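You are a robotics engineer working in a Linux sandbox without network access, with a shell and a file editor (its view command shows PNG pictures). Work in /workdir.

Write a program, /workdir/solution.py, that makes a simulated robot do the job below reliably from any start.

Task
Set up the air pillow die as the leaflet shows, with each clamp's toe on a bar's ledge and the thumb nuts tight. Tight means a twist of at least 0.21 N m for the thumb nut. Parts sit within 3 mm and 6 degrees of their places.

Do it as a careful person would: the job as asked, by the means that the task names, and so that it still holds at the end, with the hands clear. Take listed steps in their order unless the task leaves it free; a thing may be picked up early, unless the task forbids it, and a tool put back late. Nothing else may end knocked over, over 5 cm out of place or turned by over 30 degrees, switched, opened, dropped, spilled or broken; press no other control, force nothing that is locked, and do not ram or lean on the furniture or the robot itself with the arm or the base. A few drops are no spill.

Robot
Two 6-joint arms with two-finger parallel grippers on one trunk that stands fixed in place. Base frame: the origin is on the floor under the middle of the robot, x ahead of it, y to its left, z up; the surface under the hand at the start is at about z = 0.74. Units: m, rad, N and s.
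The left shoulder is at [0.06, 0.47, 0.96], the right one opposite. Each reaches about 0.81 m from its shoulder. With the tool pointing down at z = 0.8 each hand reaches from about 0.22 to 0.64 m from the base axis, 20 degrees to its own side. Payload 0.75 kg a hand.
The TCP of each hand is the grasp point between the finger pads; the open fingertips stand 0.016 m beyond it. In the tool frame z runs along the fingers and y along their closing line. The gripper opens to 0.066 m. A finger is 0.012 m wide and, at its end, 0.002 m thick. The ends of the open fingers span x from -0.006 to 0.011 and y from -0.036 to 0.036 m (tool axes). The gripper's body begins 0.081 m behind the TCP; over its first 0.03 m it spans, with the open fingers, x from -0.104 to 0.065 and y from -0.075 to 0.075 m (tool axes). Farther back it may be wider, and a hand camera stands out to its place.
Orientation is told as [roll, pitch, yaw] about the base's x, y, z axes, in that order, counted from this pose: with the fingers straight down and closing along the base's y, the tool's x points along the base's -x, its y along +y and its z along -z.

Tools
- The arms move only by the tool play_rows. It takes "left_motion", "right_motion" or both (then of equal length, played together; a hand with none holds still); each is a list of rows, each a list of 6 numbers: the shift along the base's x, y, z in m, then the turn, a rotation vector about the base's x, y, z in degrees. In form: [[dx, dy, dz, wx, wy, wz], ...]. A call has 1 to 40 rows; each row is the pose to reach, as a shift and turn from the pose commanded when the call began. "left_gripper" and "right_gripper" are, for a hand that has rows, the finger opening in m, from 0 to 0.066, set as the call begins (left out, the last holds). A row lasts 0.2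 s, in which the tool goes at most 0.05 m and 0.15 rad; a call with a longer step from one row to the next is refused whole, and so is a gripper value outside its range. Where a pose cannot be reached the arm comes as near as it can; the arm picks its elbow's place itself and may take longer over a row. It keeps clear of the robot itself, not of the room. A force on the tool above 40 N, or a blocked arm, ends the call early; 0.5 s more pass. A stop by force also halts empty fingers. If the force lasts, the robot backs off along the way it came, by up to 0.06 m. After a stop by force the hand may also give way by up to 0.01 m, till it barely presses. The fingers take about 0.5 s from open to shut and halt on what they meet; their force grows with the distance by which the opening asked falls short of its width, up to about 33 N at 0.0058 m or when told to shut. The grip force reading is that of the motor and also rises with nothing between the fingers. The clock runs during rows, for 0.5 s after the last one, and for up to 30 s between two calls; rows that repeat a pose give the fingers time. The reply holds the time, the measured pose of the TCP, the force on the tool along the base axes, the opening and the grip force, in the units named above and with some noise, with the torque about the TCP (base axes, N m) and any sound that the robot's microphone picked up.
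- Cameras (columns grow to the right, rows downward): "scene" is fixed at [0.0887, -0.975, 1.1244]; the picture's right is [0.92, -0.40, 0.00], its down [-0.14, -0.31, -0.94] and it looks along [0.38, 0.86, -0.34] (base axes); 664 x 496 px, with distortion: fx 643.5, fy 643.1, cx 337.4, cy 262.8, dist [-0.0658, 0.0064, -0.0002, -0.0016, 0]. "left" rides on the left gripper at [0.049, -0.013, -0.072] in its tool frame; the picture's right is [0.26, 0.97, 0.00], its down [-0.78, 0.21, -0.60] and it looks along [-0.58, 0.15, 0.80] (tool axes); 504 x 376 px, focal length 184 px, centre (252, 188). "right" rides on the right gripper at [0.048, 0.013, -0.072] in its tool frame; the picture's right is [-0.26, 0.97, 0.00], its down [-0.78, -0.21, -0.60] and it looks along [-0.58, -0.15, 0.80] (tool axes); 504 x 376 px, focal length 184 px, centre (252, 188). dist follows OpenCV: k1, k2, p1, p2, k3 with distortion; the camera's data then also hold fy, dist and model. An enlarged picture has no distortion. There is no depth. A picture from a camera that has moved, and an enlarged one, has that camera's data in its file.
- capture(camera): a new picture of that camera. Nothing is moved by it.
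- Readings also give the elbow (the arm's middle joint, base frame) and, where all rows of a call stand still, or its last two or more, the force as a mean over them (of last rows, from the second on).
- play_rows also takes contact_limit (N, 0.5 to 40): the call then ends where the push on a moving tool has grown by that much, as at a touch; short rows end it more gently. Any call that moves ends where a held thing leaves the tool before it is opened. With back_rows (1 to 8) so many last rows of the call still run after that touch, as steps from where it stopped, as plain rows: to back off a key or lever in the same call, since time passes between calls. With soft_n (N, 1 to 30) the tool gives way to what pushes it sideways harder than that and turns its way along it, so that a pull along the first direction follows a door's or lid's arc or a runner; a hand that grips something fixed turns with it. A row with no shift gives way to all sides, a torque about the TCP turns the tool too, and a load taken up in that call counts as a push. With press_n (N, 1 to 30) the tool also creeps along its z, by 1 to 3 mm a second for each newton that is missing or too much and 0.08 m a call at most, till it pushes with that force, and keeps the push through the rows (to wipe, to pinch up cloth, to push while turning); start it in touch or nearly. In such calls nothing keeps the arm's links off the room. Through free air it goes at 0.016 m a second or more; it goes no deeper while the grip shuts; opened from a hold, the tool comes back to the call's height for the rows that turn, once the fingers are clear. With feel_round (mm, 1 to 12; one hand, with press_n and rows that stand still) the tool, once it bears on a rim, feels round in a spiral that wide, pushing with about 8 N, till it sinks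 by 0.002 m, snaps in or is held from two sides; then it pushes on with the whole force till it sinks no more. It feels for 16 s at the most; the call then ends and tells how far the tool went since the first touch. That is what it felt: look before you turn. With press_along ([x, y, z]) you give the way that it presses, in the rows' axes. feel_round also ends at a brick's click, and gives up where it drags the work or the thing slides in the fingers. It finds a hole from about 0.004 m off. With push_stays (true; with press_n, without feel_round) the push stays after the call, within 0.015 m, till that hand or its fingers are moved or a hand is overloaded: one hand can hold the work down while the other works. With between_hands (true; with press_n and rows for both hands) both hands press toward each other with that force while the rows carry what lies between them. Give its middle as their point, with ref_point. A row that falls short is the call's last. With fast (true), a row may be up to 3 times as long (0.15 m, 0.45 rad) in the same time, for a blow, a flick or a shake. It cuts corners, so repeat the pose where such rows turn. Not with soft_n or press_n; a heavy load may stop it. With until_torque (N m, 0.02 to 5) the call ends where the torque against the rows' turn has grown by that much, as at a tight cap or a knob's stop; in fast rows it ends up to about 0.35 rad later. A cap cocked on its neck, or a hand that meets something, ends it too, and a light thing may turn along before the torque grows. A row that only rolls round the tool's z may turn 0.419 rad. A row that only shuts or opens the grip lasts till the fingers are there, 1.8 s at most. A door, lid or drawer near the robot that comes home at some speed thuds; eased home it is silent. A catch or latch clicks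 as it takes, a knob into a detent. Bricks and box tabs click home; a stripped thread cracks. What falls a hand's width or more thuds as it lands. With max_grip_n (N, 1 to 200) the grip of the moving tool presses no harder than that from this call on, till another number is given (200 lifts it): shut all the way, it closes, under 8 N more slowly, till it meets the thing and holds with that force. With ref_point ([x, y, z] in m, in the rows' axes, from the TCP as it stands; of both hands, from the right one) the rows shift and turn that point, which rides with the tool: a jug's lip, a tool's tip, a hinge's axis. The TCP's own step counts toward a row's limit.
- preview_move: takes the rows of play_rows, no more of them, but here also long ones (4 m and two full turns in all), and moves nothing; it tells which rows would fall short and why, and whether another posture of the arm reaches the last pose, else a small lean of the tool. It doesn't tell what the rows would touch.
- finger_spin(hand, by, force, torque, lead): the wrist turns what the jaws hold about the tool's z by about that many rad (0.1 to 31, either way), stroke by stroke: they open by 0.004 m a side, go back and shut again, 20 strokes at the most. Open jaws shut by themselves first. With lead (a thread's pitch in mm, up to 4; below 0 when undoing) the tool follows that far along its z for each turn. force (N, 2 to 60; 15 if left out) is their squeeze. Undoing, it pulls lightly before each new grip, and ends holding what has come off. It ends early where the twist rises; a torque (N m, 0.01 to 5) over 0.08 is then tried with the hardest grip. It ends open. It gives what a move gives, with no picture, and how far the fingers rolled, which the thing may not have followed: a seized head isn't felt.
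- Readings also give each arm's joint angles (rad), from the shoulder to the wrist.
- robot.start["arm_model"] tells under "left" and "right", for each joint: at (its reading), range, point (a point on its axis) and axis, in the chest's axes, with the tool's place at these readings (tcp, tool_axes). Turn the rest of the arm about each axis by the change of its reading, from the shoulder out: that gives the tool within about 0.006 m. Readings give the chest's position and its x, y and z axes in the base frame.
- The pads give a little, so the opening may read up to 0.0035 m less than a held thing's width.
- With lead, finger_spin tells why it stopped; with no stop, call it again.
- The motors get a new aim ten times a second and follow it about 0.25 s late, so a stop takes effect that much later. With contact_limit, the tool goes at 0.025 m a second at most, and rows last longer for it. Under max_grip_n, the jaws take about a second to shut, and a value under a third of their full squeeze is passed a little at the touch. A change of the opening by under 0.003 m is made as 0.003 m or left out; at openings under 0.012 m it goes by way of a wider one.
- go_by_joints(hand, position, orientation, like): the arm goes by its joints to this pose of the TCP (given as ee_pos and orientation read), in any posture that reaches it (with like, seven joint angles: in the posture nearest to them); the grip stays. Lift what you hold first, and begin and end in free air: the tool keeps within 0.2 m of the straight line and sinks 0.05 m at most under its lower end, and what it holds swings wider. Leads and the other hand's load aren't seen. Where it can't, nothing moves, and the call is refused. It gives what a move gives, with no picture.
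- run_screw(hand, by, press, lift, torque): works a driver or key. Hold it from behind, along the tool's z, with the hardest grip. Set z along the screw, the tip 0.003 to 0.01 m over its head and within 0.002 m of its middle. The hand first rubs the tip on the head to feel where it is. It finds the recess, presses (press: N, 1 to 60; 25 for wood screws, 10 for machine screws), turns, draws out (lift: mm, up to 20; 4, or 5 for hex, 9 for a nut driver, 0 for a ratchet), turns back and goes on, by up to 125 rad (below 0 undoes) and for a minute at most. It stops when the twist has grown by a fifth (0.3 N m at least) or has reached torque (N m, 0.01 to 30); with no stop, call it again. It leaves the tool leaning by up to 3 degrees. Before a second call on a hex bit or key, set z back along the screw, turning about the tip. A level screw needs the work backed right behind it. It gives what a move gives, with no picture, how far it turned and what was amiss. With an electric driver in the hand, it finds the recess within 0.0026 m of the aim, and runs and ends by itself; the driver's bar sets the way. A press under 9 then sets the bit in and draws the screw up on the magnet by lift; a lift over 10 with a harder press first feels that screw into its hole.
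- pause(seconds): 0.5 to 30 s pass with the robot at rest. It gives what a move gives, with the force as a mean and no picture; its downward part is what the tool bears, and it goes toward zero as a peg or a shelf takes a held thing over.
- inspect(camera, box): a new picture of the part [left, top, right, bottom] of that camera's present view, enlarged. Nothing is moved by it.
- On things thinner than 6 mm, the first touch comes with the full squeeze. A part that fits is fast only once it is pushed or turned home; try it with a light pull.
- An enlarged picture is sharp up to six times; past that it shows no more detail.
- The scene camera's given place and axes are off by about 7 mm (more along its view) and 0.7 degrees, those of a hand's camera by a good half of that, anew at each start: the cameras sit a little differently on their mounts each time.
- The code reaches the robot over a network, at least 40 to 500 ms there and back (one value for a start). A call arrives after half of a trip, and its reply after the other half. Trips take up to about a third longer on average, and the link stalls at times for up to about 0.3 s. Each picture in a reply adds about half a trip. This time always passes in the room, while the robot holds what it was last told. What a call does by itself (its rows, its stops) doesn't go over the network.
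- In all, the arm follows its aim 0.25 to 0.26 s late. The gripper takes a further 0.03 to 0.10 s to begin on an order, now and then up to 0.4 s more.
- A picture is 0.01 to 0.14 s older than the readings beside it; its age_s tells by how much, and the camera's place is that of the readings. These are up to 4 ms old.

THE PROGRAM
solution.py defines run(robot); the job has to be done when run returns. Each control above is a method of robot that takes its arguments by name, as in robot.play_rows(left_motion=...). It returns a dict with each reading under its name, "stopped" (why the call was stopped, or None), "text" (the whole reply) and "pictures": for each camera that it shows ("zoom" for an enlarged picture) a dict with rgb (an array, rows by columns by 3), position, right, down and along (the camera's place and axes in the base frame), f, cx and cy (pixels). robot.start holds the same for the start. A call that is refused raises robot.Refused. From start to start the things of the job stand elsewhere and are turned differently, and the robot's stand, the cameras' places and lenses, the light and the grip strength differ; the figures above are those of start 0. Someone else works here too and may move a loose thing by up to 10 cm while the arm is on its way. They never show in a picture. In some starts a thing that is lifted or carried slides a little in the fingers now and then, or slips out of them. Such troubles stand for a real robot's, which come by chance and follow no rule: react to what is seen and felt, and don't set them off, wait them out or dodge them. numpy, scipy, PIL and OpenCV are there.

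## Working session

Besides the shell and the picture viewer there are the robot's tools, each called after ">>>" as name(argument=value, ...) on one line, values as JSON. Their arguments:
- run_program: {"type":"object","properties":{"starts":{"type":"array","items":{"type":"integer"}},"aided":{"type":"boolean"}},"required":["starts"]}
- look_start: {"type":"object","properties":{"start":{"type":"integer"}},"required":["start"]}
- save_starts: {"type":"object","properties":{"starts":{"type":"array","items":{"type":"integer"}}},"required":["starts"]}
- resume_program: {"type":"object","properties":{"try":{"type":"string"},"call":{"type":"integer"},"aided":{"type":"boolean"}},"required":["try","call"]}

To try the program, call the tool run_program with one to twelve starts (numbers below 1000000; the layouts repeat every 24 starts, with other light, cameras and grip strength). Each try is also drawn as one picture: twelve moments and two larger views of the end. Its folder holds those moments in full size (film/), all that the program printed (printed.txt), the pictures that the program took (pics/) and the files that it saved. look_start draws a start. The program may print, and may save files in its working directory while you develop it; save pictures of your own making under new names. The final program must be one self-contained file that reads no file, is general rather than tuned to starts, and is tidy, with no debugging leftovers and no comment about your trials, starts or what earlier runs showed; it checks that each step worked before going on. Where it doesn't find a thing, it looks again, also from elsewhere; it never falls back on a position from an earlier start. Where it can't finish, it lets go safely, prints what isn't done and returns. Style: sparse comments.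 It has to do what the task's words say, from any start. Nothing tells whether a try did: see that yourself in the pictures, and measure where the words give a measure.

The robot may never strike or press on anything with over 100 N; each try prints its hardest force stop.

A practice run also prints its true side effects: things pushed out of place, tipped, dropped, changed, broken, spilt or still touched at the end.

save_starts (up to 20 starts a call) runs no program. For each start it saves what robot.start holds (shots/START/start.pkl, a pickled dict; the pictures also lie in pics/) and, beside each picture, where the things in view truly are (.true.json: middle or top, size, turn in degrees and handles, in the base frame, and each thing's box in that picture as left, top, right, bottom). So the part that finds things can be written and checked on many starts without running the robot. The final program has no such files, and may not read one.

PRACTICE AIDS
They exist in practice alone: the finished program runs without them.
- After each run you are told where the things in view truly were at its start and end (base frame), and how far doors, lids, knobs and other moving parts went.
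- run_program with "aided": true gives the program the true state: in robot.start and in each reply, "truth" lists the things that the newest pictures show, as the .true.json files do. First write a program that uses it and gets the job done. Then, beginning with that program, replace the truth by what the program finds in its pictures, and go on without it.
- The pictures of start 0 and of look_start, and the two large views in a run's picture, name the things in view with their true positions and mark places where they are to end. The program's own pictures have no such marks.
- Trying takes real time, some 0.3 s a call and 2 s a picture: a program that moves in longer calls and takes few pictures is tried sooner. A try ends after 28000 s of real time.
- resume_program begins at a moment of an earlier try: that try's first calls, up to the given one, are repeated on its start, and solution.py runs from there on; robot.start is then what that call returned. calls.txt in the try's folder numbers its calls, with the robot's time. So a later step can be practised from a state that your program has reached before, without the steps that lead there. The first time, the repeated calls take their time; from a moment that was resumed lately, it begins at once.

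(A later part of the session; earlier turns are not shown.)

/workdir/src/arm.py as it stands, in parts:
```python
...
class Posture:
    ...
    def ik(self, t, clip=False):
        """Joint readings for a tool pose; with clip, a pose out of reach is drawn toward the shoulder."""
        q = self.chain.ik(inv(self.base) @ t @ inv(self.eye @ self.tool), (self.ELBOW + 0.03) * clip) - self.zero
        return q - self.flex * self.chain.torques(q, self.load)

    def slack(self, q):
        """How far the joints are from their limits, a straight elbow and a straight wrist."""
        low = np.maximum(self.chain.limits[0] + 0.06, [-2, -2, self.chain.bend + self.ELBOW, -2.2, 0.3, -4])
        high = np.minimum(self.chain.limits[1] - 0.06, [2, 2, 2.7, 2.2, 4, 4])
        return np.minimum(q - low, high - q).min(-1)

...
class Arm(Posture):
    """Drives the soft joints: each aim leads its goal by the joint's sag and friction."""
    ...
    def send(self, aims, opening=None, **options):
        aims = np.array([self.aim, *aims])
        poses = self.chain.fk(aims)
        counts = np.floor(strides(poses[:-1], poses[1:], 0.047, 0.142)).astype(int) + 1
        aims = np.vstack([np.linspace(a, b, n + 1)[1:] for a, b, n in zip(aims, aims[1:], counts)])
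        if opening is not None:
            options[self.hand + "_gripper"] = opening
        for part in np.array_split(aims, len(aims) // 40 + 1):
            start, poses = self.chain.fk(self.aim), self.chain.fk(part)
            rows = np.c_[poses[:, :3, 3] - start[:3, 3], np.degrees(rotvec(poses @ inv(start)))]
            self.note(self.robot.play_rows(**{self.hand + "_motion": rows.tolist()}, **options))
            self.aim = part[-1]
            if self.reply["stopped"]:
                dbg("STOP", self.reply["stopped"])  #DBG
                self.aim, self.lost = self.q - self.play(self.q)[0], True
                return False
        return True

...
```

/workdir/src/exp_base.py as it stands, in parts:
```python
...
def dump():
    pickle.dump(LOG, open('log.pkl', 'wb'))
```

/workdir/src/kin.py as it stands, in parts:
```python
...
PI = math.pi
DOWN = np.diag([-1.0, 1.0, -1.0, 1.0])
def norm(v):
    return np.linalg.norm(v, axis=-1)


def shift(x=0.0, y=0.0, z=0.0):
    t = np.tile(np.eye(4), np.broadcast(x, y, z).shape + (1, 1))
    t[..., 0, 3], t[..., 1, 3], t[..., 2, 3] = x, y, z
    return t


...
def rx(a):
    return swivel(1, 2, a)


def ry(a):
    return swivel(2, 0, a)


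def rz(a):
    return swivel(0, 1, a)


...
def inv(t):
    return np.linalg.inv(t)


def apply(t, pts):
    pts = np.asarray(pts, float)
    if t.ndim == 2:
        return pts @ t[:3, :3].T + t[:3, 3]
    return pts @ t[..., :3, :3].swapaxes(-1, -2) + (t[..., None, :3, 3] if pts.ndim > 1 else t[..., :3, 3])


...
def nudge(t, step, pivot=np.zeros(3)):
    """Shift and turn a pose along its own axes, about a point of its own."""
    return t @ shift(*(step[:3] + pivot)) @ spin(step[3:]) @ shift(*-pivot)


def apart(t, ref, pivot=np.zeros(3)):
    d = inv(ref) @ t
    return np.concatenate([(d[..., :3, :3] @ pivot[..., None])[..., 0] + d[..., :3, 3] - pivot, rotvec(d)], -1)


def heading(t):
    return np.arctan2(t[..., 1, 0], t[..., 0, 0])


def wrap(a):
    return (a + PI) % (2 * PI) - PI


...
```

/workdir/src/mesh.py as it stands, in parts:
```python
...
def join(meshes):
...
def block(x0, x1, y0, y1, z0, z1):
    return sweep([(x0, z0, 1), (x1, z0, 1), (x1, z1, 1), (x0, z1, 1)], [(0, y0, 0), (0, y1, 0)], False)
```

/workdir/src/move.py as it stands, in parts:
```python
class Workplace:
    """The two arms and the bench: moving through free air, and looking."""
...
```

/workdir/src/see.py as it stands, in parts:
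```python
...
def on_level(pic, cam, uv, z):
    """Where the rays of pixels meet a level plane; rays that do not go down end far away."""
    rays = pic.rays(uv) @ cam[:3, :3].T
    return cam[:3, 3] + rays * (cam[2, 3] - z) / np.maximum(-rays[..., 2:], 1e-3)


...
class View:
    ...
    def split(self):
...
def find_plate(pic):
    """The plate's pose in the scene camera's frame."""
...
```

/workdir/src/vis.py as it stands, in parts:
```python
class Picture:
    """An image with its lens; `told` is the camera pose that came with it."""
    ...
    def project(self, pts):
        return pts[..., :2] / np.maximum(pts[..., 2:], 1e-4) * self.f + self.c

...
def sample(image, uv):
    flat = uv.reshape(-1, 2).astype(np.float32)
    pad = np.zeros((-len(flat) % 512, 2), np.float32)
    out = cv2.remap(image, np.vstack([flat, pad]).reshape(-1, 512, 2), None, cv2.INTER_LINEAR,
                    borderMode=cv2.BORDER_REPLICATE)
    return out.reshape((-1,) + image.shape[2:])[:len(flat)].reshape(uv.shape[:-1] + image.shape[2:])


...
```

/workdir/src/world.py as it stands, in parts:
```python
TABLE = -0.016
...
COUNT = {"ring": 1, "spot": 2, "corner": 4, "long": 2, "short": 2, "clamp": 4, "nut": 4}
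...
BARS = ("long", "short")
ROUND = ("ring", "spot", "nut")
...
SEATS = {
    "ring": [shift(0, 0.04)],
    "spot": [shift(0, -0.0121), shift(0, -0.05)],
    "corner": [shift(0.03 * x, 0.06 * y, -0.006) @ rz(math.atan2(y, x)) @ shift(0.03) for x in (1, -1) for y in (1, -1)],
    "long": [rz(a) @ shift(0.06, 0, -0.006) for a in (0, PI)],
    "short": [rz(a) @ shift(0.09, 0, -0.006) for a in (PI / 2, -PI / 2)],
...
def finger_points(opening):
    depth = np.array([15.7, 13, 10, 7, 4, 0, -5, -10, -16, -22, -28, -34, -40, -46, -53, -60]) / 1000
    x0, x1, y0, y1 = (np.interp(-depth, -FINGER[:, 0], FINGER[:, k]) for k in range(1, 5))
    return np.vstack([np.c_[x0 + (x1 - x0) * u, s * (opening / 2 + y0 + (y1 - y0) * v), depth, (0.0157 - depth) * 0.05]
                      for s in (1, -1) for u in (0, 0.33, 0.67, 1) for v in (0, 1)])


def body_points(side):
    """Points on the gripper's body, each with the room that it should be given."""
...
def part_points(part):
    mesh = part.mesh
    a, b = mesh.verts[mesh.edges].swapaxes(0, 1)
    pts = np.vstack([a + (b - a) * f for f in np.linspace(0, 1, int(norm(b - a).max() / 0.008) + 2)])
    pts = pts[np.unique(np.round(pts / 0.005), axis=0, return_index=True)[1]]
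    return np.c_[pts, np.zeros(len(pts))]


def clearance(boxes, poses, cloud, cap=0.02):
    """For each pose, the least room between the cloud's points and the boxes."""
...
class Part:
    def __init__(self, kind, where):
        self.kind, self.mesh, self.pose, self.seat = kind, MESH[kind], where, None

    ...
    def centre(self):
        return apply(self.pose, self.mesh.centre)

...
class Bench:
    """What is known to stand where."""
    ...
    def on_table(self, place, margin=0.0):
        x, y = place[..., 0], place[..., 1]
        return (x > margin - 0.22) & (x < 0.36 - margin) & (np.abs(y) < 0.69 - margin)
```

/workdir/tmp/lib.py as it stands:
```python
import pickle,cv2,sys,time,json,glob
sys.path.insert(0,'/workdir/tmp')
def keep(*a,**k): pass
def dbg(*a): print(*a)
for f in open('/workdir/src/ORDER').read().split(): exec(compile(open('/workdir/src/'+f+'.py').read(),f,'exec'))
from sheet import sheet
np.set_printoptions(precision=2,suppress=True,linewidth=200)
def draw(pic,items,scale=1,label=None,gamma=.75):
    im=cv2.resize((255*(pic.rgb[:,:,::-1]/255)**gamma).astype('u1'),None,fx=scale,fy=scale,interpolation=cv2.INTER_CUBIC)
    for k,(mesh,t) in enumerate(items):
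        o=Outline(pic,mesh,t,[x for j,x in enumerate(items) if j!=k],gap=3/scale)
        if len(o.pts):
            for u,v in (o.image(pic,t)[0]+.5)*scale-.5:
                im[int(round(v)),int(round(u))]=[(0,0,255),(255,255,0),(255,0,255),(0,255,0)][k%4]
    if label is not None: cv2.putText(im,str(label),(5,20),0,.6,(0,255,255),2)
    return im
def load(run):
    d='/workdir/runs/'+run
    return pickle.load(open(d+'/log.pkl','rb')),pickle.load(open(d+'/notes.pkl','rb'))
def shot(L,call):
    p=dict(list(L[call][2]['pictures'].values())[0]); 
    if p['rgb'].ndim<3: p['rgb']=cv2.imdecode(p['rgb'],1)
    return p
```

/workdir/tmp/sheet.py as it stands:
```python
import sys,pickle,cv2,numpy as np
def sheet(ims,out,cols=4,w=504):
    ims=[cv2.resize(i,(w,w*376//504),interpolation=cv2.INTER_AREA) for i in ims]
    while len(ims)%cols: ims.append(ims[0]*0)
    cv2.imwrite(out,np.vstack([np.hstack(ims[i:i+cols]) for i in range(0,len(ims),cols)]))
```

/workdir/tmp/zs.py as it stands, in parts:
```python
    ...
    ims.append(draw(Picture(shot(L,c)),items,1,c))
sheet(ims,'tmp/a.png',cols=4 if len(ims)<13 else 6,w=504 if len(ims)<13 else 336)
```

```bash
cd /workdir; grep -h "params" runs/01[2-4]*/dbg.txt runs/01[2-4]*/printed.txt 2>/dev/null | cut -c1-200 | head -20; python - <<'E'
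import re
s=open('src/arm.py').read()
s=s.replace("""        high = np.minimum(self.chain.limits[1] - 0.06, [2, 2, 2.7, 2.2, 4, 4])
""","""        high = np.minimum(self.chain.limits[1] - [0.06, 0, 0.06, 0.06, 0.06, 0.06], [2, 2, 2.7, 2.2, 4, 4])
""")
s=s.replace("        aims = np.array([self.aim, *aims])\n","        aims = np.array([self.aim, *np.clip(aims, *self.chain.limits + [[0.001], [-0.001]])])\n")
open('src/arm.py','w').write(s)
E
cat > src/plan.py <<'E'


WIDTH = {"ring": 0.04, "spot": 0.02, "corner": 0.012, "long": 0.012, "short": 0.012, "clamp": 0.024, "nut": 0.027}
MASS = {"ring": 0.13, "spot": 0.05, "corner": 0.15, "long": 0.38, "short": 0.19, "clamp": 0.07, "nut": 0.05}
LOWEST = {"ring": 0.009, "spot": 0.009, "corner": 0.012, "long": 0.01, "short": 0.01, "clamp": 0.002, "nut": 0.0035}
PAD = shift(0.0033, 0, 0.0132)
CIRCLE = np.arange(180) * PI / 90


class Grasp:
    """A pose of the tool in a part's frame."""

    def __init__(self, kind, tilt, along=0.0, flip=0.0):
        self.kind, self.tilt, self.along = kind, tilt, along
        height = LOWEST[kind] + 0.0025 * math.cos(tilt) + 0.0049 * abs(math.sin(tilt))
        if kind in BARS:
            frame = shift(0, along, height) @ rz(PI / 2)
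        elif kind == "corner":
            frame = shift(-0.03) @ rz(along / 0.03) @ shift(0.03, 0, height) @ rz(PI / 2)
        else:
            frame = shift(along, 0, height)
        self.tool = frame @ rz(flip) @ ry(-tilt) @ DOWN @ inv(PAD)
        scale = 0.004 if kind in ROUND else 0.025
        self.cost = 2 * tilt ** 2 - 0.3 * min(tilt, 0) + (abs(along + 0.009 * (kind == "clamp")) / scale) ** 2


def grasps(kind):
    tilts = np.radians([0, 10, 18, 25, 31, 36, 40, 43, 46, 48, 50])
    along = {"long": (0, 10, -10, 20, -20, 30, -30), "short": (0, 10, -10, 18, -18), "corner": (0, 7, -7),
             "clamp": (-9, -15, -3, 4), "nut": (0, 2, -2)}.get(kind, (0,))
    return [Grasp(kind, tilt, a / 1000, flip) for tilt in np.r_[tilts, -tilts[1:]] for a in along
            for flip in ((0,) if kind in ROUND else (0, PI))]


GRASPS = {kind: grasps(kind) for kind in COUNT}


def turns(kind):
    return rz(CIRCLE[::3] if kind in ROUND else np.zeros(1))


def rate(arm, boxes, tools, opening, least=0.0005):
    """The cost of having the tool at each pose: infinite out of reach or in collision."""
    q = arm.ik(tools)
    slack = arm.slack(q)
    cost = np.full(slack.shape, np.inf)
    good = slack > 0
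    good[good] = arm.slack(arm.ik(shift(z=0.05) @ tools[good], True)) > -0.02 if good.any() else []
    if good.any():
        cloud = np.vstack([finger_points(opening), body_points(arm.side)])
        room = clearance(boxes[2:], tools[good], cloud, 0.005)
        room = np.minimum(room, clearance(boxes[:2], tools[good], cloud + [0, 0, 0, -0.003], 0.005))
        cost[good] = np.where(room > least, 2 * (1 - room / 0.005) ** 2, np.inf) + 0.6 * np.exp(-slack[good] / 0.08)
    return cost + 0.03 * q[..., 5] ** 2 + 0.1 * q[..., 3] ** 2


class Move:
    """One carry: the part's pose before and after, and the seat that it fills, if any."""

    def __init__(self, cost, arm, part, grasp, source, target, seat=None):
        self.cost, self.arm, self.part, self.grasp = cost, arm, part, grasp
        self.source, self.target, self.seat = source, target, seat


def tools_of(chosen):
    return np.array([g.tool for g in chosen])[:, None]


def pick_costs(bench, arm, part, chosen):
    """For each grasp its cost at the part's present place, and the best turn of a round part."""
    poses = part.pose @ turns(part.kind)
    tools = poses @ tools_of(chosen)
    cost = rate(arm, bench.boxes(part), tools, WIDTH[part.kind] + 0.012)
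    body = np.isfinite(cost)
    cost[body] += np.where(clearance(part.boxes(), tools[body], body_points(arm.side)) > 0, 0, np.inf)
    return cost.min(1) + [g.cost for g in chosen], poses[cost.argmin(1)]


def releases(kind):
    """Poses about its seat in which a part may be let go, to drop home from there, and what each costs."""
    if kind in BARS:
        lean = np.radians([0, 3, -3, 6, -6, 9, -9, 12, -12, -15])
        poses = shift(0.003, 0, 0.003 + 0.009 * np.abs(np.sin(lean))) @ ry(lean) @ shift(-0.003, 0, -0.003)
        return poses, 0.5 * (lean != 0) + 40 * lean ** 2
    if kind == "clamp":
        height, lean, yaw = np.array([(h, s * a, t * y) for h, leans, yaws in (
            (0, [0], [0]), (2.5, [0, 4], [0]), (7, [0, 6], [0]), (12, [0, 6, 10, 13, 16, 19], [0, 2.5]))
            for a in leans for y in yaws for s in {1, -np.sign(a) or 1} for t in {1, -np.sign(y) or 1}]).T
        lean, yaw = np.radians([lean, yaw])
        return shift(z=height / 1000) @ rz(yaw) @ rx(lean), 0.15 * height + 15 * lean ** 2 + 10 * np.abs(yaw)
    return turns(kind), 0.0


def sweeps(bench, arm, seat, tools, skip=None):
    """For each grasp of a nut on its stud: the cost of its best clockwise stroke, where that begins, and its length."""
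    poses = seat @ rz(CIRCLE) @ tools
    cost = rate(arm, bench.boxes(skip), poses, WIDTH["nut"] + 0.008)
    roll = arm.ik(poses)[..., 5]
    cost[np.abs(roll - np.roll(roll, 1, 1)) > 1] = np.inf
    worst, best, out = cost, np.full(len(cost), np.inf), np.zeros((2, len(cost)))
    for k in range(1, len(CIRCLE)):
        worst = np.maximum(worst, np.roll(cost, k, 1))
        total = worst.min(1) + 2 / CIRCLE[k]
        better = (total < best) & (k > 8)
        best[better], out[0, better], out[1, better] = total[better], CIRCLE[worst.argmin(1)][better], CIRCLE[k]
    return best, *out


def seat_costs(bench, arm, kind, seat, tools, skip=None):
    """For each grasp its cost at a seat, and the pose in which the part is let go."""
    if kind == "nut":
        cost, begin, _ = sweeps(bench, arm, seat, tools, skip)
        return cost, seat @ rz(begin)
    poses, extra = releases(kind)
    cost = rate(arm, bench.boxes(skip), seat @ poses @ tools, WIDTH[kind] + 0.005) + extra
    return cost.min(1), seat @ poses[cost.argmin(1)]


def resting_places(bench, part, around):
    """Free poses on the table near a point, each with a cost for crowding."""
    cells = np.array([(x, y, TABLE) for x in np.arange(-0.172, 0.13, 0.043) for y in np.arange(-0.4, 0.41, 0.04)])
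    boxes, cloud = bench.boxes(part)[1:], part_points(part)
    cells = cells[clearance(boxes, shift(*cells.T), np.array([[0, 0, 0.008, 0]]), 0.04) > 0.03]
    cells = cells[np.argsort(norm(cells - around))[:20]]
    poses = (shift(*cells.T)[:, None] @ rz(CIRCLE[::10]) @ shift(*-part.mesh.centre[:2])).reshape(-1, 4, 4)
    room = clearance(boxes, poses, cloud, 0.025)
    good = (room > 0.008) & bench.on_table(apply(poses, cloud[:, :3]), 0.012).all(1)
    return poses[good], 20 * (0.025 - room[good])


def best_few(cost, count=6):
    return [k for k in np.argsort(cost)[:count] if np.isfinite(cost[k])]


def plan(bench, arms, parts, seat):
    """The best move that brings one of the parts to a seat, or to where it can be taken afresh."""
    kind = parts[0].kind
    options, moves = GRASPS[kind], []
    skip = parts[0] if len(parts) == 1 else None
    ends = {arm: seat_costs(bench, arm, kind, seat, tools_of(options), skip) for arm in arms}
    picks = {(arm, part): pick_costs(bench, arm, part, options) for arm in arms for part in parts}
    for (arm, part), (cost, sources) in picks.items():
        total = cost + ends[arm][0] + part.failures
        moves += [Move(total[k], arm, part, options[k], sources[k], ends[arm][1][k], seat) for k in best_few(total, 1)]
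    own = np.array([g.cost for g in options])
    if min([m.cost for m in moves], default=np.inf) > 1.5 + min((cost + own).min() for cost, _ in ends.values()):
        for part in sorted(parts, key=lambda p: min(picks[arm, p][0].min() for arm in arms) + p.failures)[:2]:
            poses, crowd = resting_places(bench, part, np.array([-0.17, 0, 0]))
            boxes, onward = bench.boxes(part), np.full(len(poses), np.inf)
            for arm in arms:
                for k in best_few(ends[arm][0] + own):
                    cost = rate(arm, boxes, poses @ options[k].tool, WIDTH[kind] + 0.016) + ends[arm][0][k] + own[k]
                    onward = np.minimum(onward, cost)
            if kind in ROUND:
                onward = np.array([onward[norm(poses[:, :3, 3] - t[:3, 3]) < 0.001].min() for t in poses])
            good = np.isfinite(onward)
            for arm in arms if good.any() else []:
                cost, sources = picks[arm, part]
                for k in best_few(cost):
                    total = rate(arm, boxes, poses[good] @ options[k].tool, WIDTH[kind] + 0.012) + (onward + crowd)[good]
                    moves += [Move(total[j] + cost[k] + 1.2 + part.failures, arm, part, options[k], sources[k], poses[good][j])
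                              for j in best_few(total, 1)]
    return min(moves, key=lambda m: m.cost, default=None)
E
sed -i 's/        self.kind, self.mesh, self.pose, self.seat = kind, MESH\[kind\], where, None/&\n        self.failures = 0/' src/world.py
cat > tmp/study.py <<'E'
exec(open('/workdir/tmp/lib.py').read())
import os
class R: pass
NAME={'corner electrode':('corner',45,-.0003),'long bar electrode':('long',90,.003),'short bar electrode':('short',90,.003),'toe clamp':('clamp',90,-.01),'valve ring electrode':('ring',0,0),'spot electrode':('spot',0,0),'thumb nut':('nut',0,0)}
PL={(.42,.1):[],}
def world(S):
    r=R(); r.start=pickle.load(open(f'/workdir/shots/{S}/start.pkl','rb'))
    f=f'/workdir/tmp/bench{S}.pkl'
    if not os.path.exists(f):
        w=Workplace(r); pickle.dump((w.bench.base,w.bench.leaflet),open(f,'wb'))
    base,leaf=pickle.load(open(f,'rb'))
    X=.42+round((-base[0,3]-.42)/.05)*.05; Y=round(-base[1,3]/.05)*.05
    bench=Bench(shift(-X,-Y,TABLE-.74)); bench.leaflet=leaf
    arms=[Arm(r,h,bench.base) for h in('left','right')]
    for t in json.load(open(f'/workdir/shots/{S}/pics/000_scene.true.json'))['things']:
        k,a,o=NAME[t['name']]
        bench.parts.append(Part(k,shift(t['centre'][0]-X,t['centre'][1]-Y,TABLE)@rz(math.radians(t['yaw']+a))@shift(-o)))
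    rng=np.random.default_rng(S)
    while sum(p.kind=='nut' for p in bench.parts)<4:
        p=Part('nut',shift(rng.uniform(-.18,.2),rng.uniform(-.48,-.2),TABLE))
        if clearance(bench.boxes()[1:],p.pose,part_points(p),.05)>.04 and norm((p.centre-arms[1].shoulder)[:2])<.7: bench.parts.append(p)
    return bench,arms,X,Y
if __name__=='__main__':
  for S in map(int,sys.argv[1:]):
    bench,arms,X,Y=world(S); out=[]; t0=time.time()
    for kind in COUNT:
        for i,seat in enumerate(SEATS[kind]):
            txt=f'{kind}{i}'; worst=0
            for n in range(4):
                loose=[p for p in bench.parts if p.kind==kind and p.seat is None]
                m=plan(bench,arms,loose,seat)
                if m is None:
                    txt+=' NONE'; worst=99; p=min(loose,key=lambda p:min(pick_costs(bench,a,p,GRASPS[kind])[0].min() for a in arms))
                    txt+=' pick %.1f'%min(pick_costs(bench,a,p,GRASPS[kind])[0].min() for a in arms)+str(p.centre*1000)
                    p.pose=p.seat=seat; break
                worst=max(worst,m.cost)
                txt+=' %s%s(%.0f,%.0f|%.1f)'%('' if m.seat is not None else '~',m.arm.hand[0],math.degrees(m.grasp.tilt),m.grasp.along*1000,m.cost)
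                m.part.pose=m.target
                if m.seat is not None:
                    d=apart(m.target,seat)
                    if kind not in ROUND and norm(d)>1e-6: txt+=' rel z%.0f r%s'%(d[2]*1000,np.round(np.degrees(d[3:])))
                    if kind=='nut': txt+=' sw%.0f'%math.degrees(sweeps(bench,m.arm,seat,tools_of([m.grasp]),m.part)[2][0])
                    m.part.pose=m.part.seat=seat; break
            if worst>2.5 or '~' in txt: out.append(txt)
    print(S,(round(X,2),round(Y,2)),'%.0fs'%(time.time()-t0),'; '.join(out),flush=True)
E
(python tmp/study.py 9 2 5 1 0 6 > tmp/s1.txt 2>&1 &) ; python tmp/study.py 17 3 10 14 22 19 ; sleep 5; cat tmp/s1.txt
```

```text
[26] params [  9.7   -2.92   1.43  -4.42   1.     6.55  13.51  -3.14   1.19 -61.42  -3.29 -23.54   0.03   0.13  -0.14   0.32   2.55   1.62   0.51]
[46] params [ 9.33  0.13  0.83  0.97  1.92 -2.92 -7.59  0.83 -2.22 30.29 12.8  10.48 -0.11  0.06  0.02  0.29  2.83 -0.5  -0.4 ]
[27] params [ 13.22  13.23  -0.26  -0.31  -0.89   1.05   5.41   0.89   1.15 -20.83  11.05  37.38  -0.06   0.14  -0.02   0.1    0.7   -1.38  -1.03]
[48] params [ 7.97 13.59  1.04  1.07  2.34  2.28  0.41  0.47  0.   -5.24  5.33 -8.72 -0.05 -0.01  0.21  0.12  4.85 -0.75 -0.63]
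[31] params [  8.95  -0.15   0.65  -2.5    1.66   6.23  12.65  -1.85  -1.14 -61.93  -3.92 -24.98  -0.06   0.01   0.18   0.03   4.11   1.66   0.92]
[51] params [11.33 -2.25  0.28  0.26  1.16 -1.13 -5.38  0.62 -4.42 31.29 13.15 14.19  0.02  0.06  0.2  -0.03  3.32 -0.39 -0.28]
[30] params [ -5.37   8.2   -0.55   0.43  -0.23  -3.17  -7.05   1.12  -0.22  43.3   -5.67 -84.07   0.13  -0.16   0.16   0.14   3.12  -1.12  -1.33]
[56] params [  1.68  12.62   2.08   4.27   3.05  -7.85 -13.25  -2.54  -2.37  69.3   10.73 -59.93   0.    -0.02   0.4    0.41   8.05  -0.36  -0.94]
[30] params [ 2.08  0.74 -1.92  1.44 -1.19 -3.05 -4.14  0.92  0.98 28.87 32.97 18.43 -0.04  0.02  0.08  0.29  0.77 -2.13 -1.48]
[52] params [  -1.25    2.82    0.16    3.26    1.93   -3.08   -4.52   -2.75   -1.34   29.49    8.38 -122.51   -0.07   -0.07    0.25    0.17    3.63    1.05   -0.51]
[28] params [-11.28   0.12  -1.77   1.72  -2.12  -4.59 -10.89   2.06   0.61  72.18   8.58  29.71   0.04  -0.21  -0.16   0.37   2.38  -1.34  -0.07]
[51] params [-11.17   6.22  -0.85   2.61   0.9   -6.12  -6.17   0.28 -10.7   45.36   4.   -25.67   0.    -0.25   0.17   0.66   3.28   2.67   2.48]
scene 0.8191057686970196 [568.64 -38.82 756.  ] [200.17  85.6  -12.64]
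17 (0.57, -0.05) 11s corner1 ~l(0,0|1.8) r(18,-7|0.4); corner2 ~l(25,7|2.7) r(25,7|0.7); corner3 NONE pick inf[167.16 390.86   0.  ]; long0 NONE pick 0.0[-130.  312.    0.]; long1 ~l(0,0|3.1) l(-36,-10|1.8); short1 ~l(0,0|1.5) r(10,0|0.2); clamp0 NONE pick 0.0[-101.   -289.    -11.05]; nut0 NONE pick 0.0[  35.67 -309.38   -9.  ]; nut1 ~r(18,0|3.5) l(25,0|1.9) sw102
scene 0.7683374975895948 [517.47 -58.21 756.  ] [220.08  11.96 -11.47]
3 (0.52, -0.05) 19s corner1 ~l(10,0|1.5) r(10,0|0.2); corner2 NONE pick inf[176.83 284.14   0.  ]; corner3 NONE pick inf[148.21 198.01   0.  ]; long0 ~l(0,0|2.9) r(36,-10|1.7); short1 ~l(10,0|1.6) r(0,0|0.2); clamp0 r(36,-3|2.8) rel z7 r[6. 0. 0.]; clamp1 ~r(0,-3|1.6) l(10,-9|0.2); nut0 r(36,0|3.8) sw52; nut1 ~r(0,0|2.5) l(10,0|1.3) sw136
scene 0.8509567152255015 [474.7   11.95 756.  ] [243.96   0.63 -13.07]
10 (0.47, 0.0) 23s corner1 ~l(10,0|1.5) r(10,0|0.1); short1 ~l(18,0|1.7) r(0,0|0.2); clamp0 r(36,-3|2.9) rel z7 r[6. 0. 0.]; clamp1 ~r(0,-9|1.3) l(0,-9|0.0); nut0 r(36,0|3.4) sw62; nut1 ~r(0,0|1.9) l(0,0|0.7) sw252
scene 0.7912330711342036 [ 471.28 -106.05  756.  ] [266.58  25.29 -12.57]
14 (0.47, -0.1) 16s corner3 ~l(0,0|1.3) r(0,0|0.1); long0 ~l(0,0|1.5) r(10,0|0.2); short1 ~l(0,0|1.4) r(0,0|0.2); clamp3 NONE pick inf[ 249.   -233.    -11.05]
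scene 0.7569819421227459 [517.44 -49.13 756.  ] [173.92 -28.14 -12.43]
22 (0.52, -0.05) 17s corner1 ~l(0,0|1.4) r(10,0|0.2); long0 ~l(0,0|2.9) r(36,-10|1.7); long1 NONE pick inf[164. 407.   0.]; short1 ~l(0,0|1.5) r(10,0|0.1); clamp0 r(36,-3|2.8) rel z7 r[6. 0. 0.]; nut0 r(36,0|3.8) sw52; nut1 ~r(0,0|2.5) l(10,0|1.3) sw136
scene 0.802093537331762 [415.23  50.14 756.  ] [248.01 -27.7  -13.81]
19 (0.42, 0.05) 31s corner1 ~l(0,0|1.8) r(10,0|0.3); long0 NONE pick inf[-157.  128.    0.]; long1 NONE pick inf[-171.  -12.    0.]; clamp0 ~r(0,-9|1.8) l(18,-9|0.5); clamp1 ~r(0,-9|1.6) l(0,-9|0.1); clamp3 r(40,-3|2.5) rel z2 r[0. 0. 0.]; nut0 ~r(0,0|3.0) l(25,0|1.8) sw120; nut1 ~r(0,0|2.2) l(0,0|0.8) sw250
scene 0.7435827354706721 [571.5   47.22 756.  ] [264.06  67.   -12.98]
9 (0.57, 0.05) 19s ring0 ~r(36,0|2.6) l(18,0|0.3); corner1 ~l(0,0|2.5) r(36,-7|1.2); corner3 NONE pick inf[218.82 316.89   0.  ]; long0 l(36,20|5.5) rel z2 r[  0. -15.   0.]; short1 ~l(0,0|2.3) r(31,0|1.0); clamp0 NONE pick 0.0[ -84.   -319.    -11.05]; clamp1 ~r(0,-9|1.5) l(10,-9|0.2); clamp2 ~r(0,-9|1.6) l(10,-9|0.2); clamp3 ~r(10,-9|2.5) r(-25,-9|1.1); nut0 NONE pick 0.0[-177.86 -247.43   -9.  ]; nut1 ~r(10,0|2.3) l(0,0|0.9) sw260; nut2 ~r(18,0|2.3) l(0,0|0.8) sw270
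scene 0.6993165540461668 [505.52   1.04 756.  ] [246.64  56.83 -11.83]
2 (0.52, 0.0) 16s corner1 ~l(0,0|1.8) r(25,0|0.5); corner3 NONE pick inf[163.8  369.07   0.  ]; long0 l(-36,10|3.4) rel z1 r[ 0. -9.  0.]; short1 ~l(0,0|1.5) r(10,0|0.2); clamp0 NONE pick 0.0[  32.   -455.    -11.05]; nut0 r(46,2|7.7) sw30; nut1 ~r(0,0|2.0) l(0,0|0.8) sw256
scene 0.7520357228264821 [509.02  54.94 756.  ] [255.86  58.35 -13.23]
5 (0.52, 0.05) 17s corner1 ~l(10,-7|2.2) r(25,0|0.7); corner2 NONE pick inf[169.86  48.17   0.  ]; corner3 NONE pick inf[183.19 149.9    0.  ]; long1 NONE pick inf[187. 328.   0.]; short1 ~l(0,0|1.7) r(18,0|0.4); clamp0 l(46,-9|4.0) rel z12 r[0. 0. 0.]; clamp3 NONE pick inf[ 220.   -412.    -11.05]; nut0 ~r(0,0|4.9) l(36,0|3.7) sw52; nut1 ~r(0,0|2.0) l(0,0|0.8) sw248
scene 0.8089825243159353 [428.57  99.84 756.  ] [ 242.76 -123.97  -14.12]
1 (0.42, 0.1) 30s clamp1 ~r(0,-9|1.6) l(10,-9|0.3); nut0 ~r(0,0|2.3) l(0,0|1.0) sw282; nut1 ~r(0,0|2.1) l(10,0|0.9) sw260
scene 0.83219717525598 [470.33 -74.99 756.  ] [254.69   0.13 -13.09]
0 (0.47, -0.05) 24s long0 ~l(0,0|1.7) r(18,0|0.5); short1 ~l(0,0|1.3) r(0,0|0.0); clamp1 ~r(0,-9|1.4) l(0,-9|0.1); nut1 ~r(0,0|2.0) l(0,0|0.8) sw256
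```

```bash
cd /workdir; cat > tmp/plates.py <<'E'
exec(open('/workdir/tmp/lib.py').read())
from scipy.optimize import least_squares
from study import NAME,R
out={}
for S in range(24):
    r=R(); r.start=pickle.load(open(f'/workdir/shots/{S}/start.pkl','rb'))
    sh=r.start['pictures']['scene']; pic=Picture(sh); pl=find_plate(pic)
    T=json.load(open(f'/workdir/shots/{S}/pics/000_scene.true.json'))['things']
    K=np.array([[sh['f'],0,sh['cx']-.5],[0,sh['fy'],sh['cy']-.5],[0,0,1]])
    P=np.array([t['centre'] for t in T]); uv=np.array([[(t['box'][0]+t['box'][2])/2-.5,(t['box'][1]+t['box'][3])/2-.5] for t in T])
    uv=cv2.undistortPoints(uv[:,None],K,np.array(sh['dist']))[:,0]
    def res(p):
        c=apply(inv(nudge(pic.told,p)),P); return np.r_[((c[:,:2]/c[:,2:]-uv)*sh['f']).ravel(),p/[.007,.007,.012,.012,.012,.012]]
    p=least_squares(res,np.zeros(6),loss='soft_l1').x; cam=nudge(pic.told,p)
    c=on_level(pic,cam,pic.project(pl.t[:3,3]),.756)
    out[S]=c[:2]; print(S,c[:2]*1000,end='; ')
pickle.dump(out,open('/workdir/tmp/plates.pkl','wb'))
E
python tmp/plates.py
```

```text
0 [471.   -47.43]; 1 [420.39 100.79]; 2 [520.52  -3.95]; 3 [520.62 -51.11]; 4 [ 420.62 -102.6 ]; 5 [520.04  48.2 ]; 6 [521.91  97.71]; 7 [470.33 -49.58]; 8 [470.23  46.63]; 9 [571.19  52.41]; 10 [469.93   1.86]; 11 [421.23  97.32]; 12 [520.54 -48.33]; 13 [521.12  -3.56]; 14 [470.74 -97.74]; 15 [470.5   -4.58]; 16 [470.44  48.01]; 17 [569.71 -49.97]; 18 [421.1  -97.44]; 19 [420.51  52.73]; Traceback (most recent call last):
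  File "/workdir/tmp/plates.py", line 10, in <module>
    P=np.array([t['centre'] for t in T]); uv=np.array([[(t['box'][0]+t['box'][2])/2-.5,(t['box'][1]+t['box'][3])/2-.5] for t in T])
                                                         ~^^^^^^^
KeyError: 'box'
```

```bash
cd /workdir; cat > tmp/edit.py <<'E'
s=open('/workdir/tmp/study.py').read()
s=s.replace("X=.42+round((-base[0,3]-.42)/.05)*.05; Y=round(-base[1,3]/.05)*.05","X,Y=PL[S]")
s=s.replace("PL={(.42,.1):[],}","PL=[(.47,-.05),(.42,.1),(.52,0),(.52,-.05),(.42,-.1),(.52,.05),(.52,.1),(.47,-.05),(.47,.05),(.57,.05),(.47,0),(.42,.1),(.52,-.05),(.52,0),(.47,-.1),(.47,0),(.47,.05),(.57,-.05),(.42,-.1),(.42,.05),(.52,0),(.47,.05),(.52,-.05),(.42,.1)]")
s=s.replace("bench.leaflet=leaf","bench.leaflet=shift(*on_ray(base,leaf))@rz(heading(leaf))").replace("def world(S):","def on_ray(base,leaf): return leaf[0,3],leaf[1,3],TABLE\ndef world(S):")
open('/workdir/tmp/study.py','w').write(s)
E
python tmp/edit.py; sed -i "s/\['things'\]$/['things']; T=[t for t in T if 'box' in t]/; s/for S in range(24)/for S in range(20,24)/" tmp/plates.py; python tmp/plates.py; echo
cat > tmp/why.py <<'E'
exec(open('/workdir/tmp/study.py').read().split("if __name__")[0])
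for S in range(24):
    bench,arms,X,Y=world(S)
    for p in list(bench.parts):
        c=min(pick_costs(bench,a,p,GRASPS[p.kind])[0].min() for a in arms)
        if c>2.2:
            a=min(arms,key=lambda a:norm((p.centre-a.shoulder)[:2])); d=(p.centre-a.shoulder)[:2]
            tang=heading(p.pose)+(0 if p.kind=='clamp' else PI/2)
            parts=bench.parts; bench.parts=[p]; c2=pick_costs(bench,a,p,GRASPS[p.kind])[0].min()
            lf=bench.leaflet; bench.leaflet=None; c3=pick_costs(bench,a,p,GRASPS[p.kind])[0].min(); bench.parts=parts; bench.leaflet=lf
            print(S,(X,Y),p.kind,np.round(p.centre[:2]*1000),'D %.3f'%norm(d),'off %.0f'%math.degrees(wrap(2*(tang-math.atan2(d[1],d[0])))/2),'cost %.1f alone %.1f noleaf %.1f'%(c,c2,c3),'leaf',np.round(apply(inv(lf),p.centre)[:2]*1000))
E
python tmp/why.py | grep -v ^scene
```

```text
20 [521.28   2.36]; 21 [470.59 -48.73]; 22 [520.72 -52.15]; 23 [420.97 -97.15]; 
2 (0.52, 0) corner [164. 369.] D 0.632 off 81 cost inf alone inf noleaf inf leaf [-121.  300.]
3 (0.52, -0.05) corner [177. 284.] D 0.679 off 71 cost inf alone inf noleaf inf leaf [-52. 271.]
3 (0.52, -0.05) corner [148. 198.] D 0.688 off -60 cost inf alone inf noleaf inf leaf [-78. 184.]
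4 (0.42, -0.1) corner [253. 258.] D 0.688 off -80 cost inf alone inf noleaf inf leaf [ 32. 348.]
4 (0.42, -0.1) long [-166.  196.] D 0.421 off -19 cost inf alone inf noleaf inf leaf [-391.  334.]
5 (0.52, 0.05) corner [170.  48.] D 0.732 off 70 cost inf alone inf noleaf inf leaf [-84. -20.]
5 (0.52, 0.05) corner [183. 150.] D 0.698 off 86 cost inf alone inf noleaf inf leaf [-82.  83.]
5 (0.52, 0.05) clamp [ 220. -412.] D 0.689 off 63 cost inf alone inf noleaf inf leaf [  16. -471.]
5 (0.52, 0.05) long [187. 328.] D 0.654 off -88 cost inf alone inf noleaf inf leaf [-98. 260.]
6 (0.52, 0.1) corner [206. 387.] D 0.667 off -75 cost inf alone inf noleaf inf leaf [ 29. 512.]
6 (0.52, 0.1) corner [192. 292.] D 0.657 off -84 cost inf alone inf noleaf inf leaf [  1. 420.]
7 (0.47, -0.05) short [175. 150.] D 0.692 off 71 cost inf alone inf noleaf inf leaf [-87. 224.]
9 (0.57, 0.05) corner [219. 317.] D 0.736 off -51 cost inf alone inf noleaf inf leaf [-68. 245.]
11 (0.42, 0.1) short [192. -20.] D 0.676 off -52 cost 2.4 alone 2.4 noleaf 2.4 leaf [-62. -20.]
12 (0.52, -0.05) clamp [ 186. -113.] D 0.715 off -48 cost inf alone inf noleaf inf leaf [-78. -89.]
13 (0.52, 0) corner [169. 213.] D 0.680 off -87 cost inf alone inf noleaf inf leaf [-58. 216.]
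14 (0.47, -0.1) clamp [ 249. -233.] D 0.673 off 78 cost inf alone inf noleaf inf leaf [ -27. -257.]
16 (0.47, 0.05) corner [247. 285.] D 0.671 off -80 cost inf alone inf noleaf inf leaf [-39. 317.]
16 (0.47, 0.05) corner [309. 364.] D 0.721 off 43 cost inf alone inf noleaf inf leaf [ 18. 400.]
16 (0.47, 0.05) corner [184.  47.] D 0.702 off -88 cost inf alone inf noleaf inf leaf [-85.  75.]
17 (0.57, -0.05) corner [167. 391.] D 0.689 off 60 cost inf alone inf noleaf inf leaf [ -6. 307.]
18 (0.42, -0.1) corner [-190.  107.] D 0.493 off -17 cost inf alone inf noleaf inf leaf [-434.  -42.]
18 (0.42, -0.1) short [-198.  344.] D 0.278 off -8 cost inf alone inf noleaf inf leaf [-463.  194.]
19 (0.42, 0.05) long [-157.  128.] D 0.356 off -35 cost inf alone inf noleaf inf leaf [-395.  179.]
19 (0.42, 0.05) long [-171.  -12.] D 0.472 off -11 cost inf alone inf noleaf inf leaf [-417.   40.]
20 (0.52, 0) short [161. 164.] D 0.692 off -87 cost inf alone inf noleaf inf leaf [-71. 213.]
20 (0.52, 0) clamp [ 126. -205.] D 0.643 off -87 cost inf alone inf noleaf inf leaf [-100. -157.]
21 (0.47, 0.05) long [-91. 130.] D 0.431 off 44 cost inf alone inf noleaf inf leaf [-276.  203.]
21 (0.47, 0.05) short [233. 333.] D 0.649 off -63 cost inf alone inf noleaf inf leaf [ 53. 398.]
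22 (0.52, -0.05) long [164. 407.] D 0.634 off -82 cost inf alone inf noleaf inf leaf [  8. 435.]
23 (0.42, 0.1) corner [ 15. 136.] D 0.442 off 72 cost inf alone inf noleaf inf leaf [-249.   46.]
23 (0.42, 0.1) long [-185.   92.] D 0.328 off -31 cost inf alone inf noleaf inf leaf [-444.  -17.]
23 (0.42, 0.1) short [-38.  26.] D 0.471 off -79 cost inf alone inf noleaf inf leaf [-292.  -68.]
23 (0.42, 0.1) short [94. 46.] D 0.558 off 49 cost inf alone inf noleaf inf leaf [-162.  -36.]
```

```bash
cd /workdir; python - <<'E'
s=open('/workdir/tmp/study.py').read()
s=s.replace("(.52,0),(.47,.05),(.52,-.05),(.42,.1)]","(.52,0),(.47,-.05),(.52,-.05),(.42,-.1)]")
open('/workdir/tmp/study.py','w').write(s)
exec(open('/workdir/tmp/study.py').read().split("if __name__")[0])
ims=[]
for S in (19,18):
    st=pickle.load(open(f'/workdir/shots/{S}/start.pkl','rb'))
    for c in ('scene','right','left'):
        pic=Picture(st['pictures'][c]); 
        ims.append(draw(pic,[(block(-300,195,-620,620,0,840),inv(pic.told))],1,gamma=.5))
sheet(ims,'tmp/a.png',cols=3,w=660)
E
```

```text
(no output)
```

View /workdir/tmp/a.png

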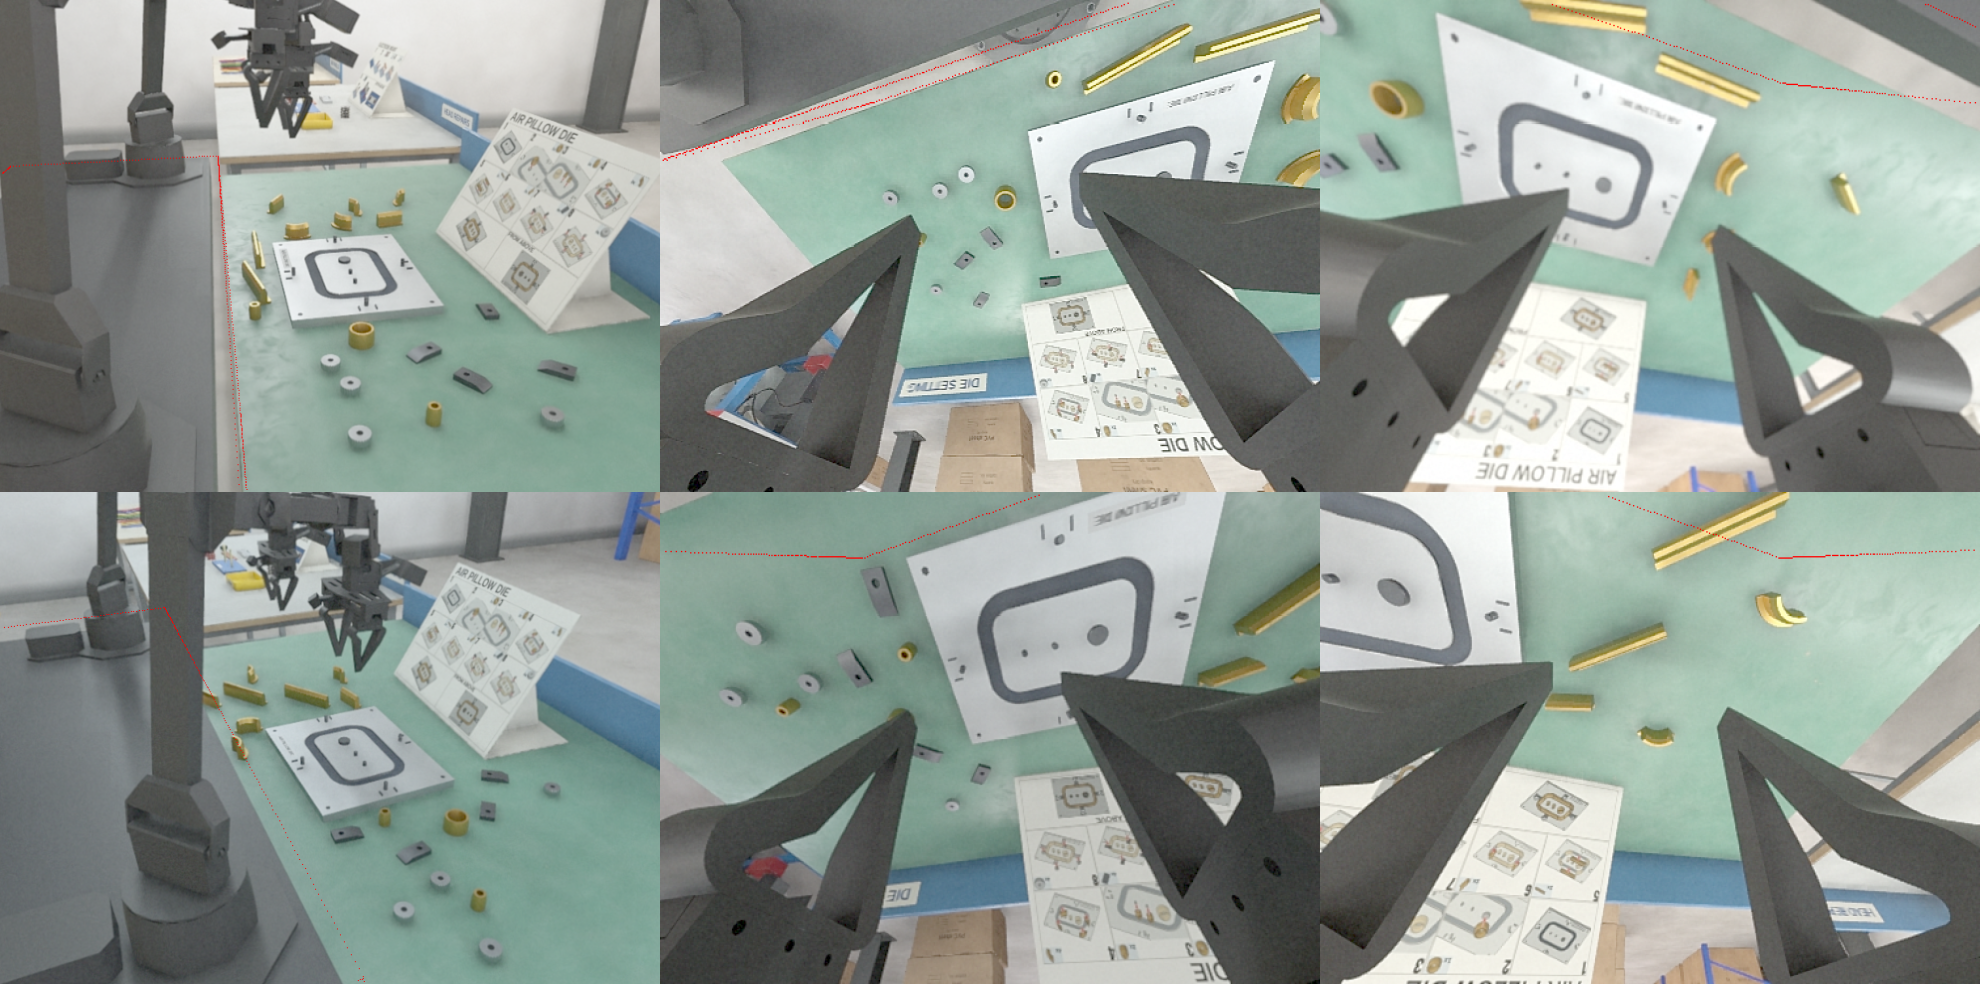

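```bash
cd /workdir; python - <<'E'
exec(open('/workdir/tmp/study.py').read().split("if __name__")[0])
ims=[]
for S in (19,18,0,9,4,12):
    st=pickle.load(open(f'/workdir/shots/{S}/start.pkl','rb'))
    pic=Picture(st['pictures']['scene'])
    # top view on z=.833
    g=np.stack(np.meshgrid(np.arange(-.05,.3,.001),np.arange(.75,-.75,-.002)),-1); P=np.concatenate([g,np.full(g.shape[:2]+(1,),.833)],-1)
    uv=pic.project(apply(inv(pic.told),P.reshape(-1,3))).reshape(g.shape)
    im=sample(pic.rgb,uv); im=(255*(im[...,::-1]/255)**.5).astype('u1').copy()
    for x in (.15,.17,.19): im[::10,int((x+.05)*1000)]=(0,0,255)
    ims.append(im)
cv2.imwrite('tmp/a.png',np.hstack(ims))
E
```

```text
(no output)
```

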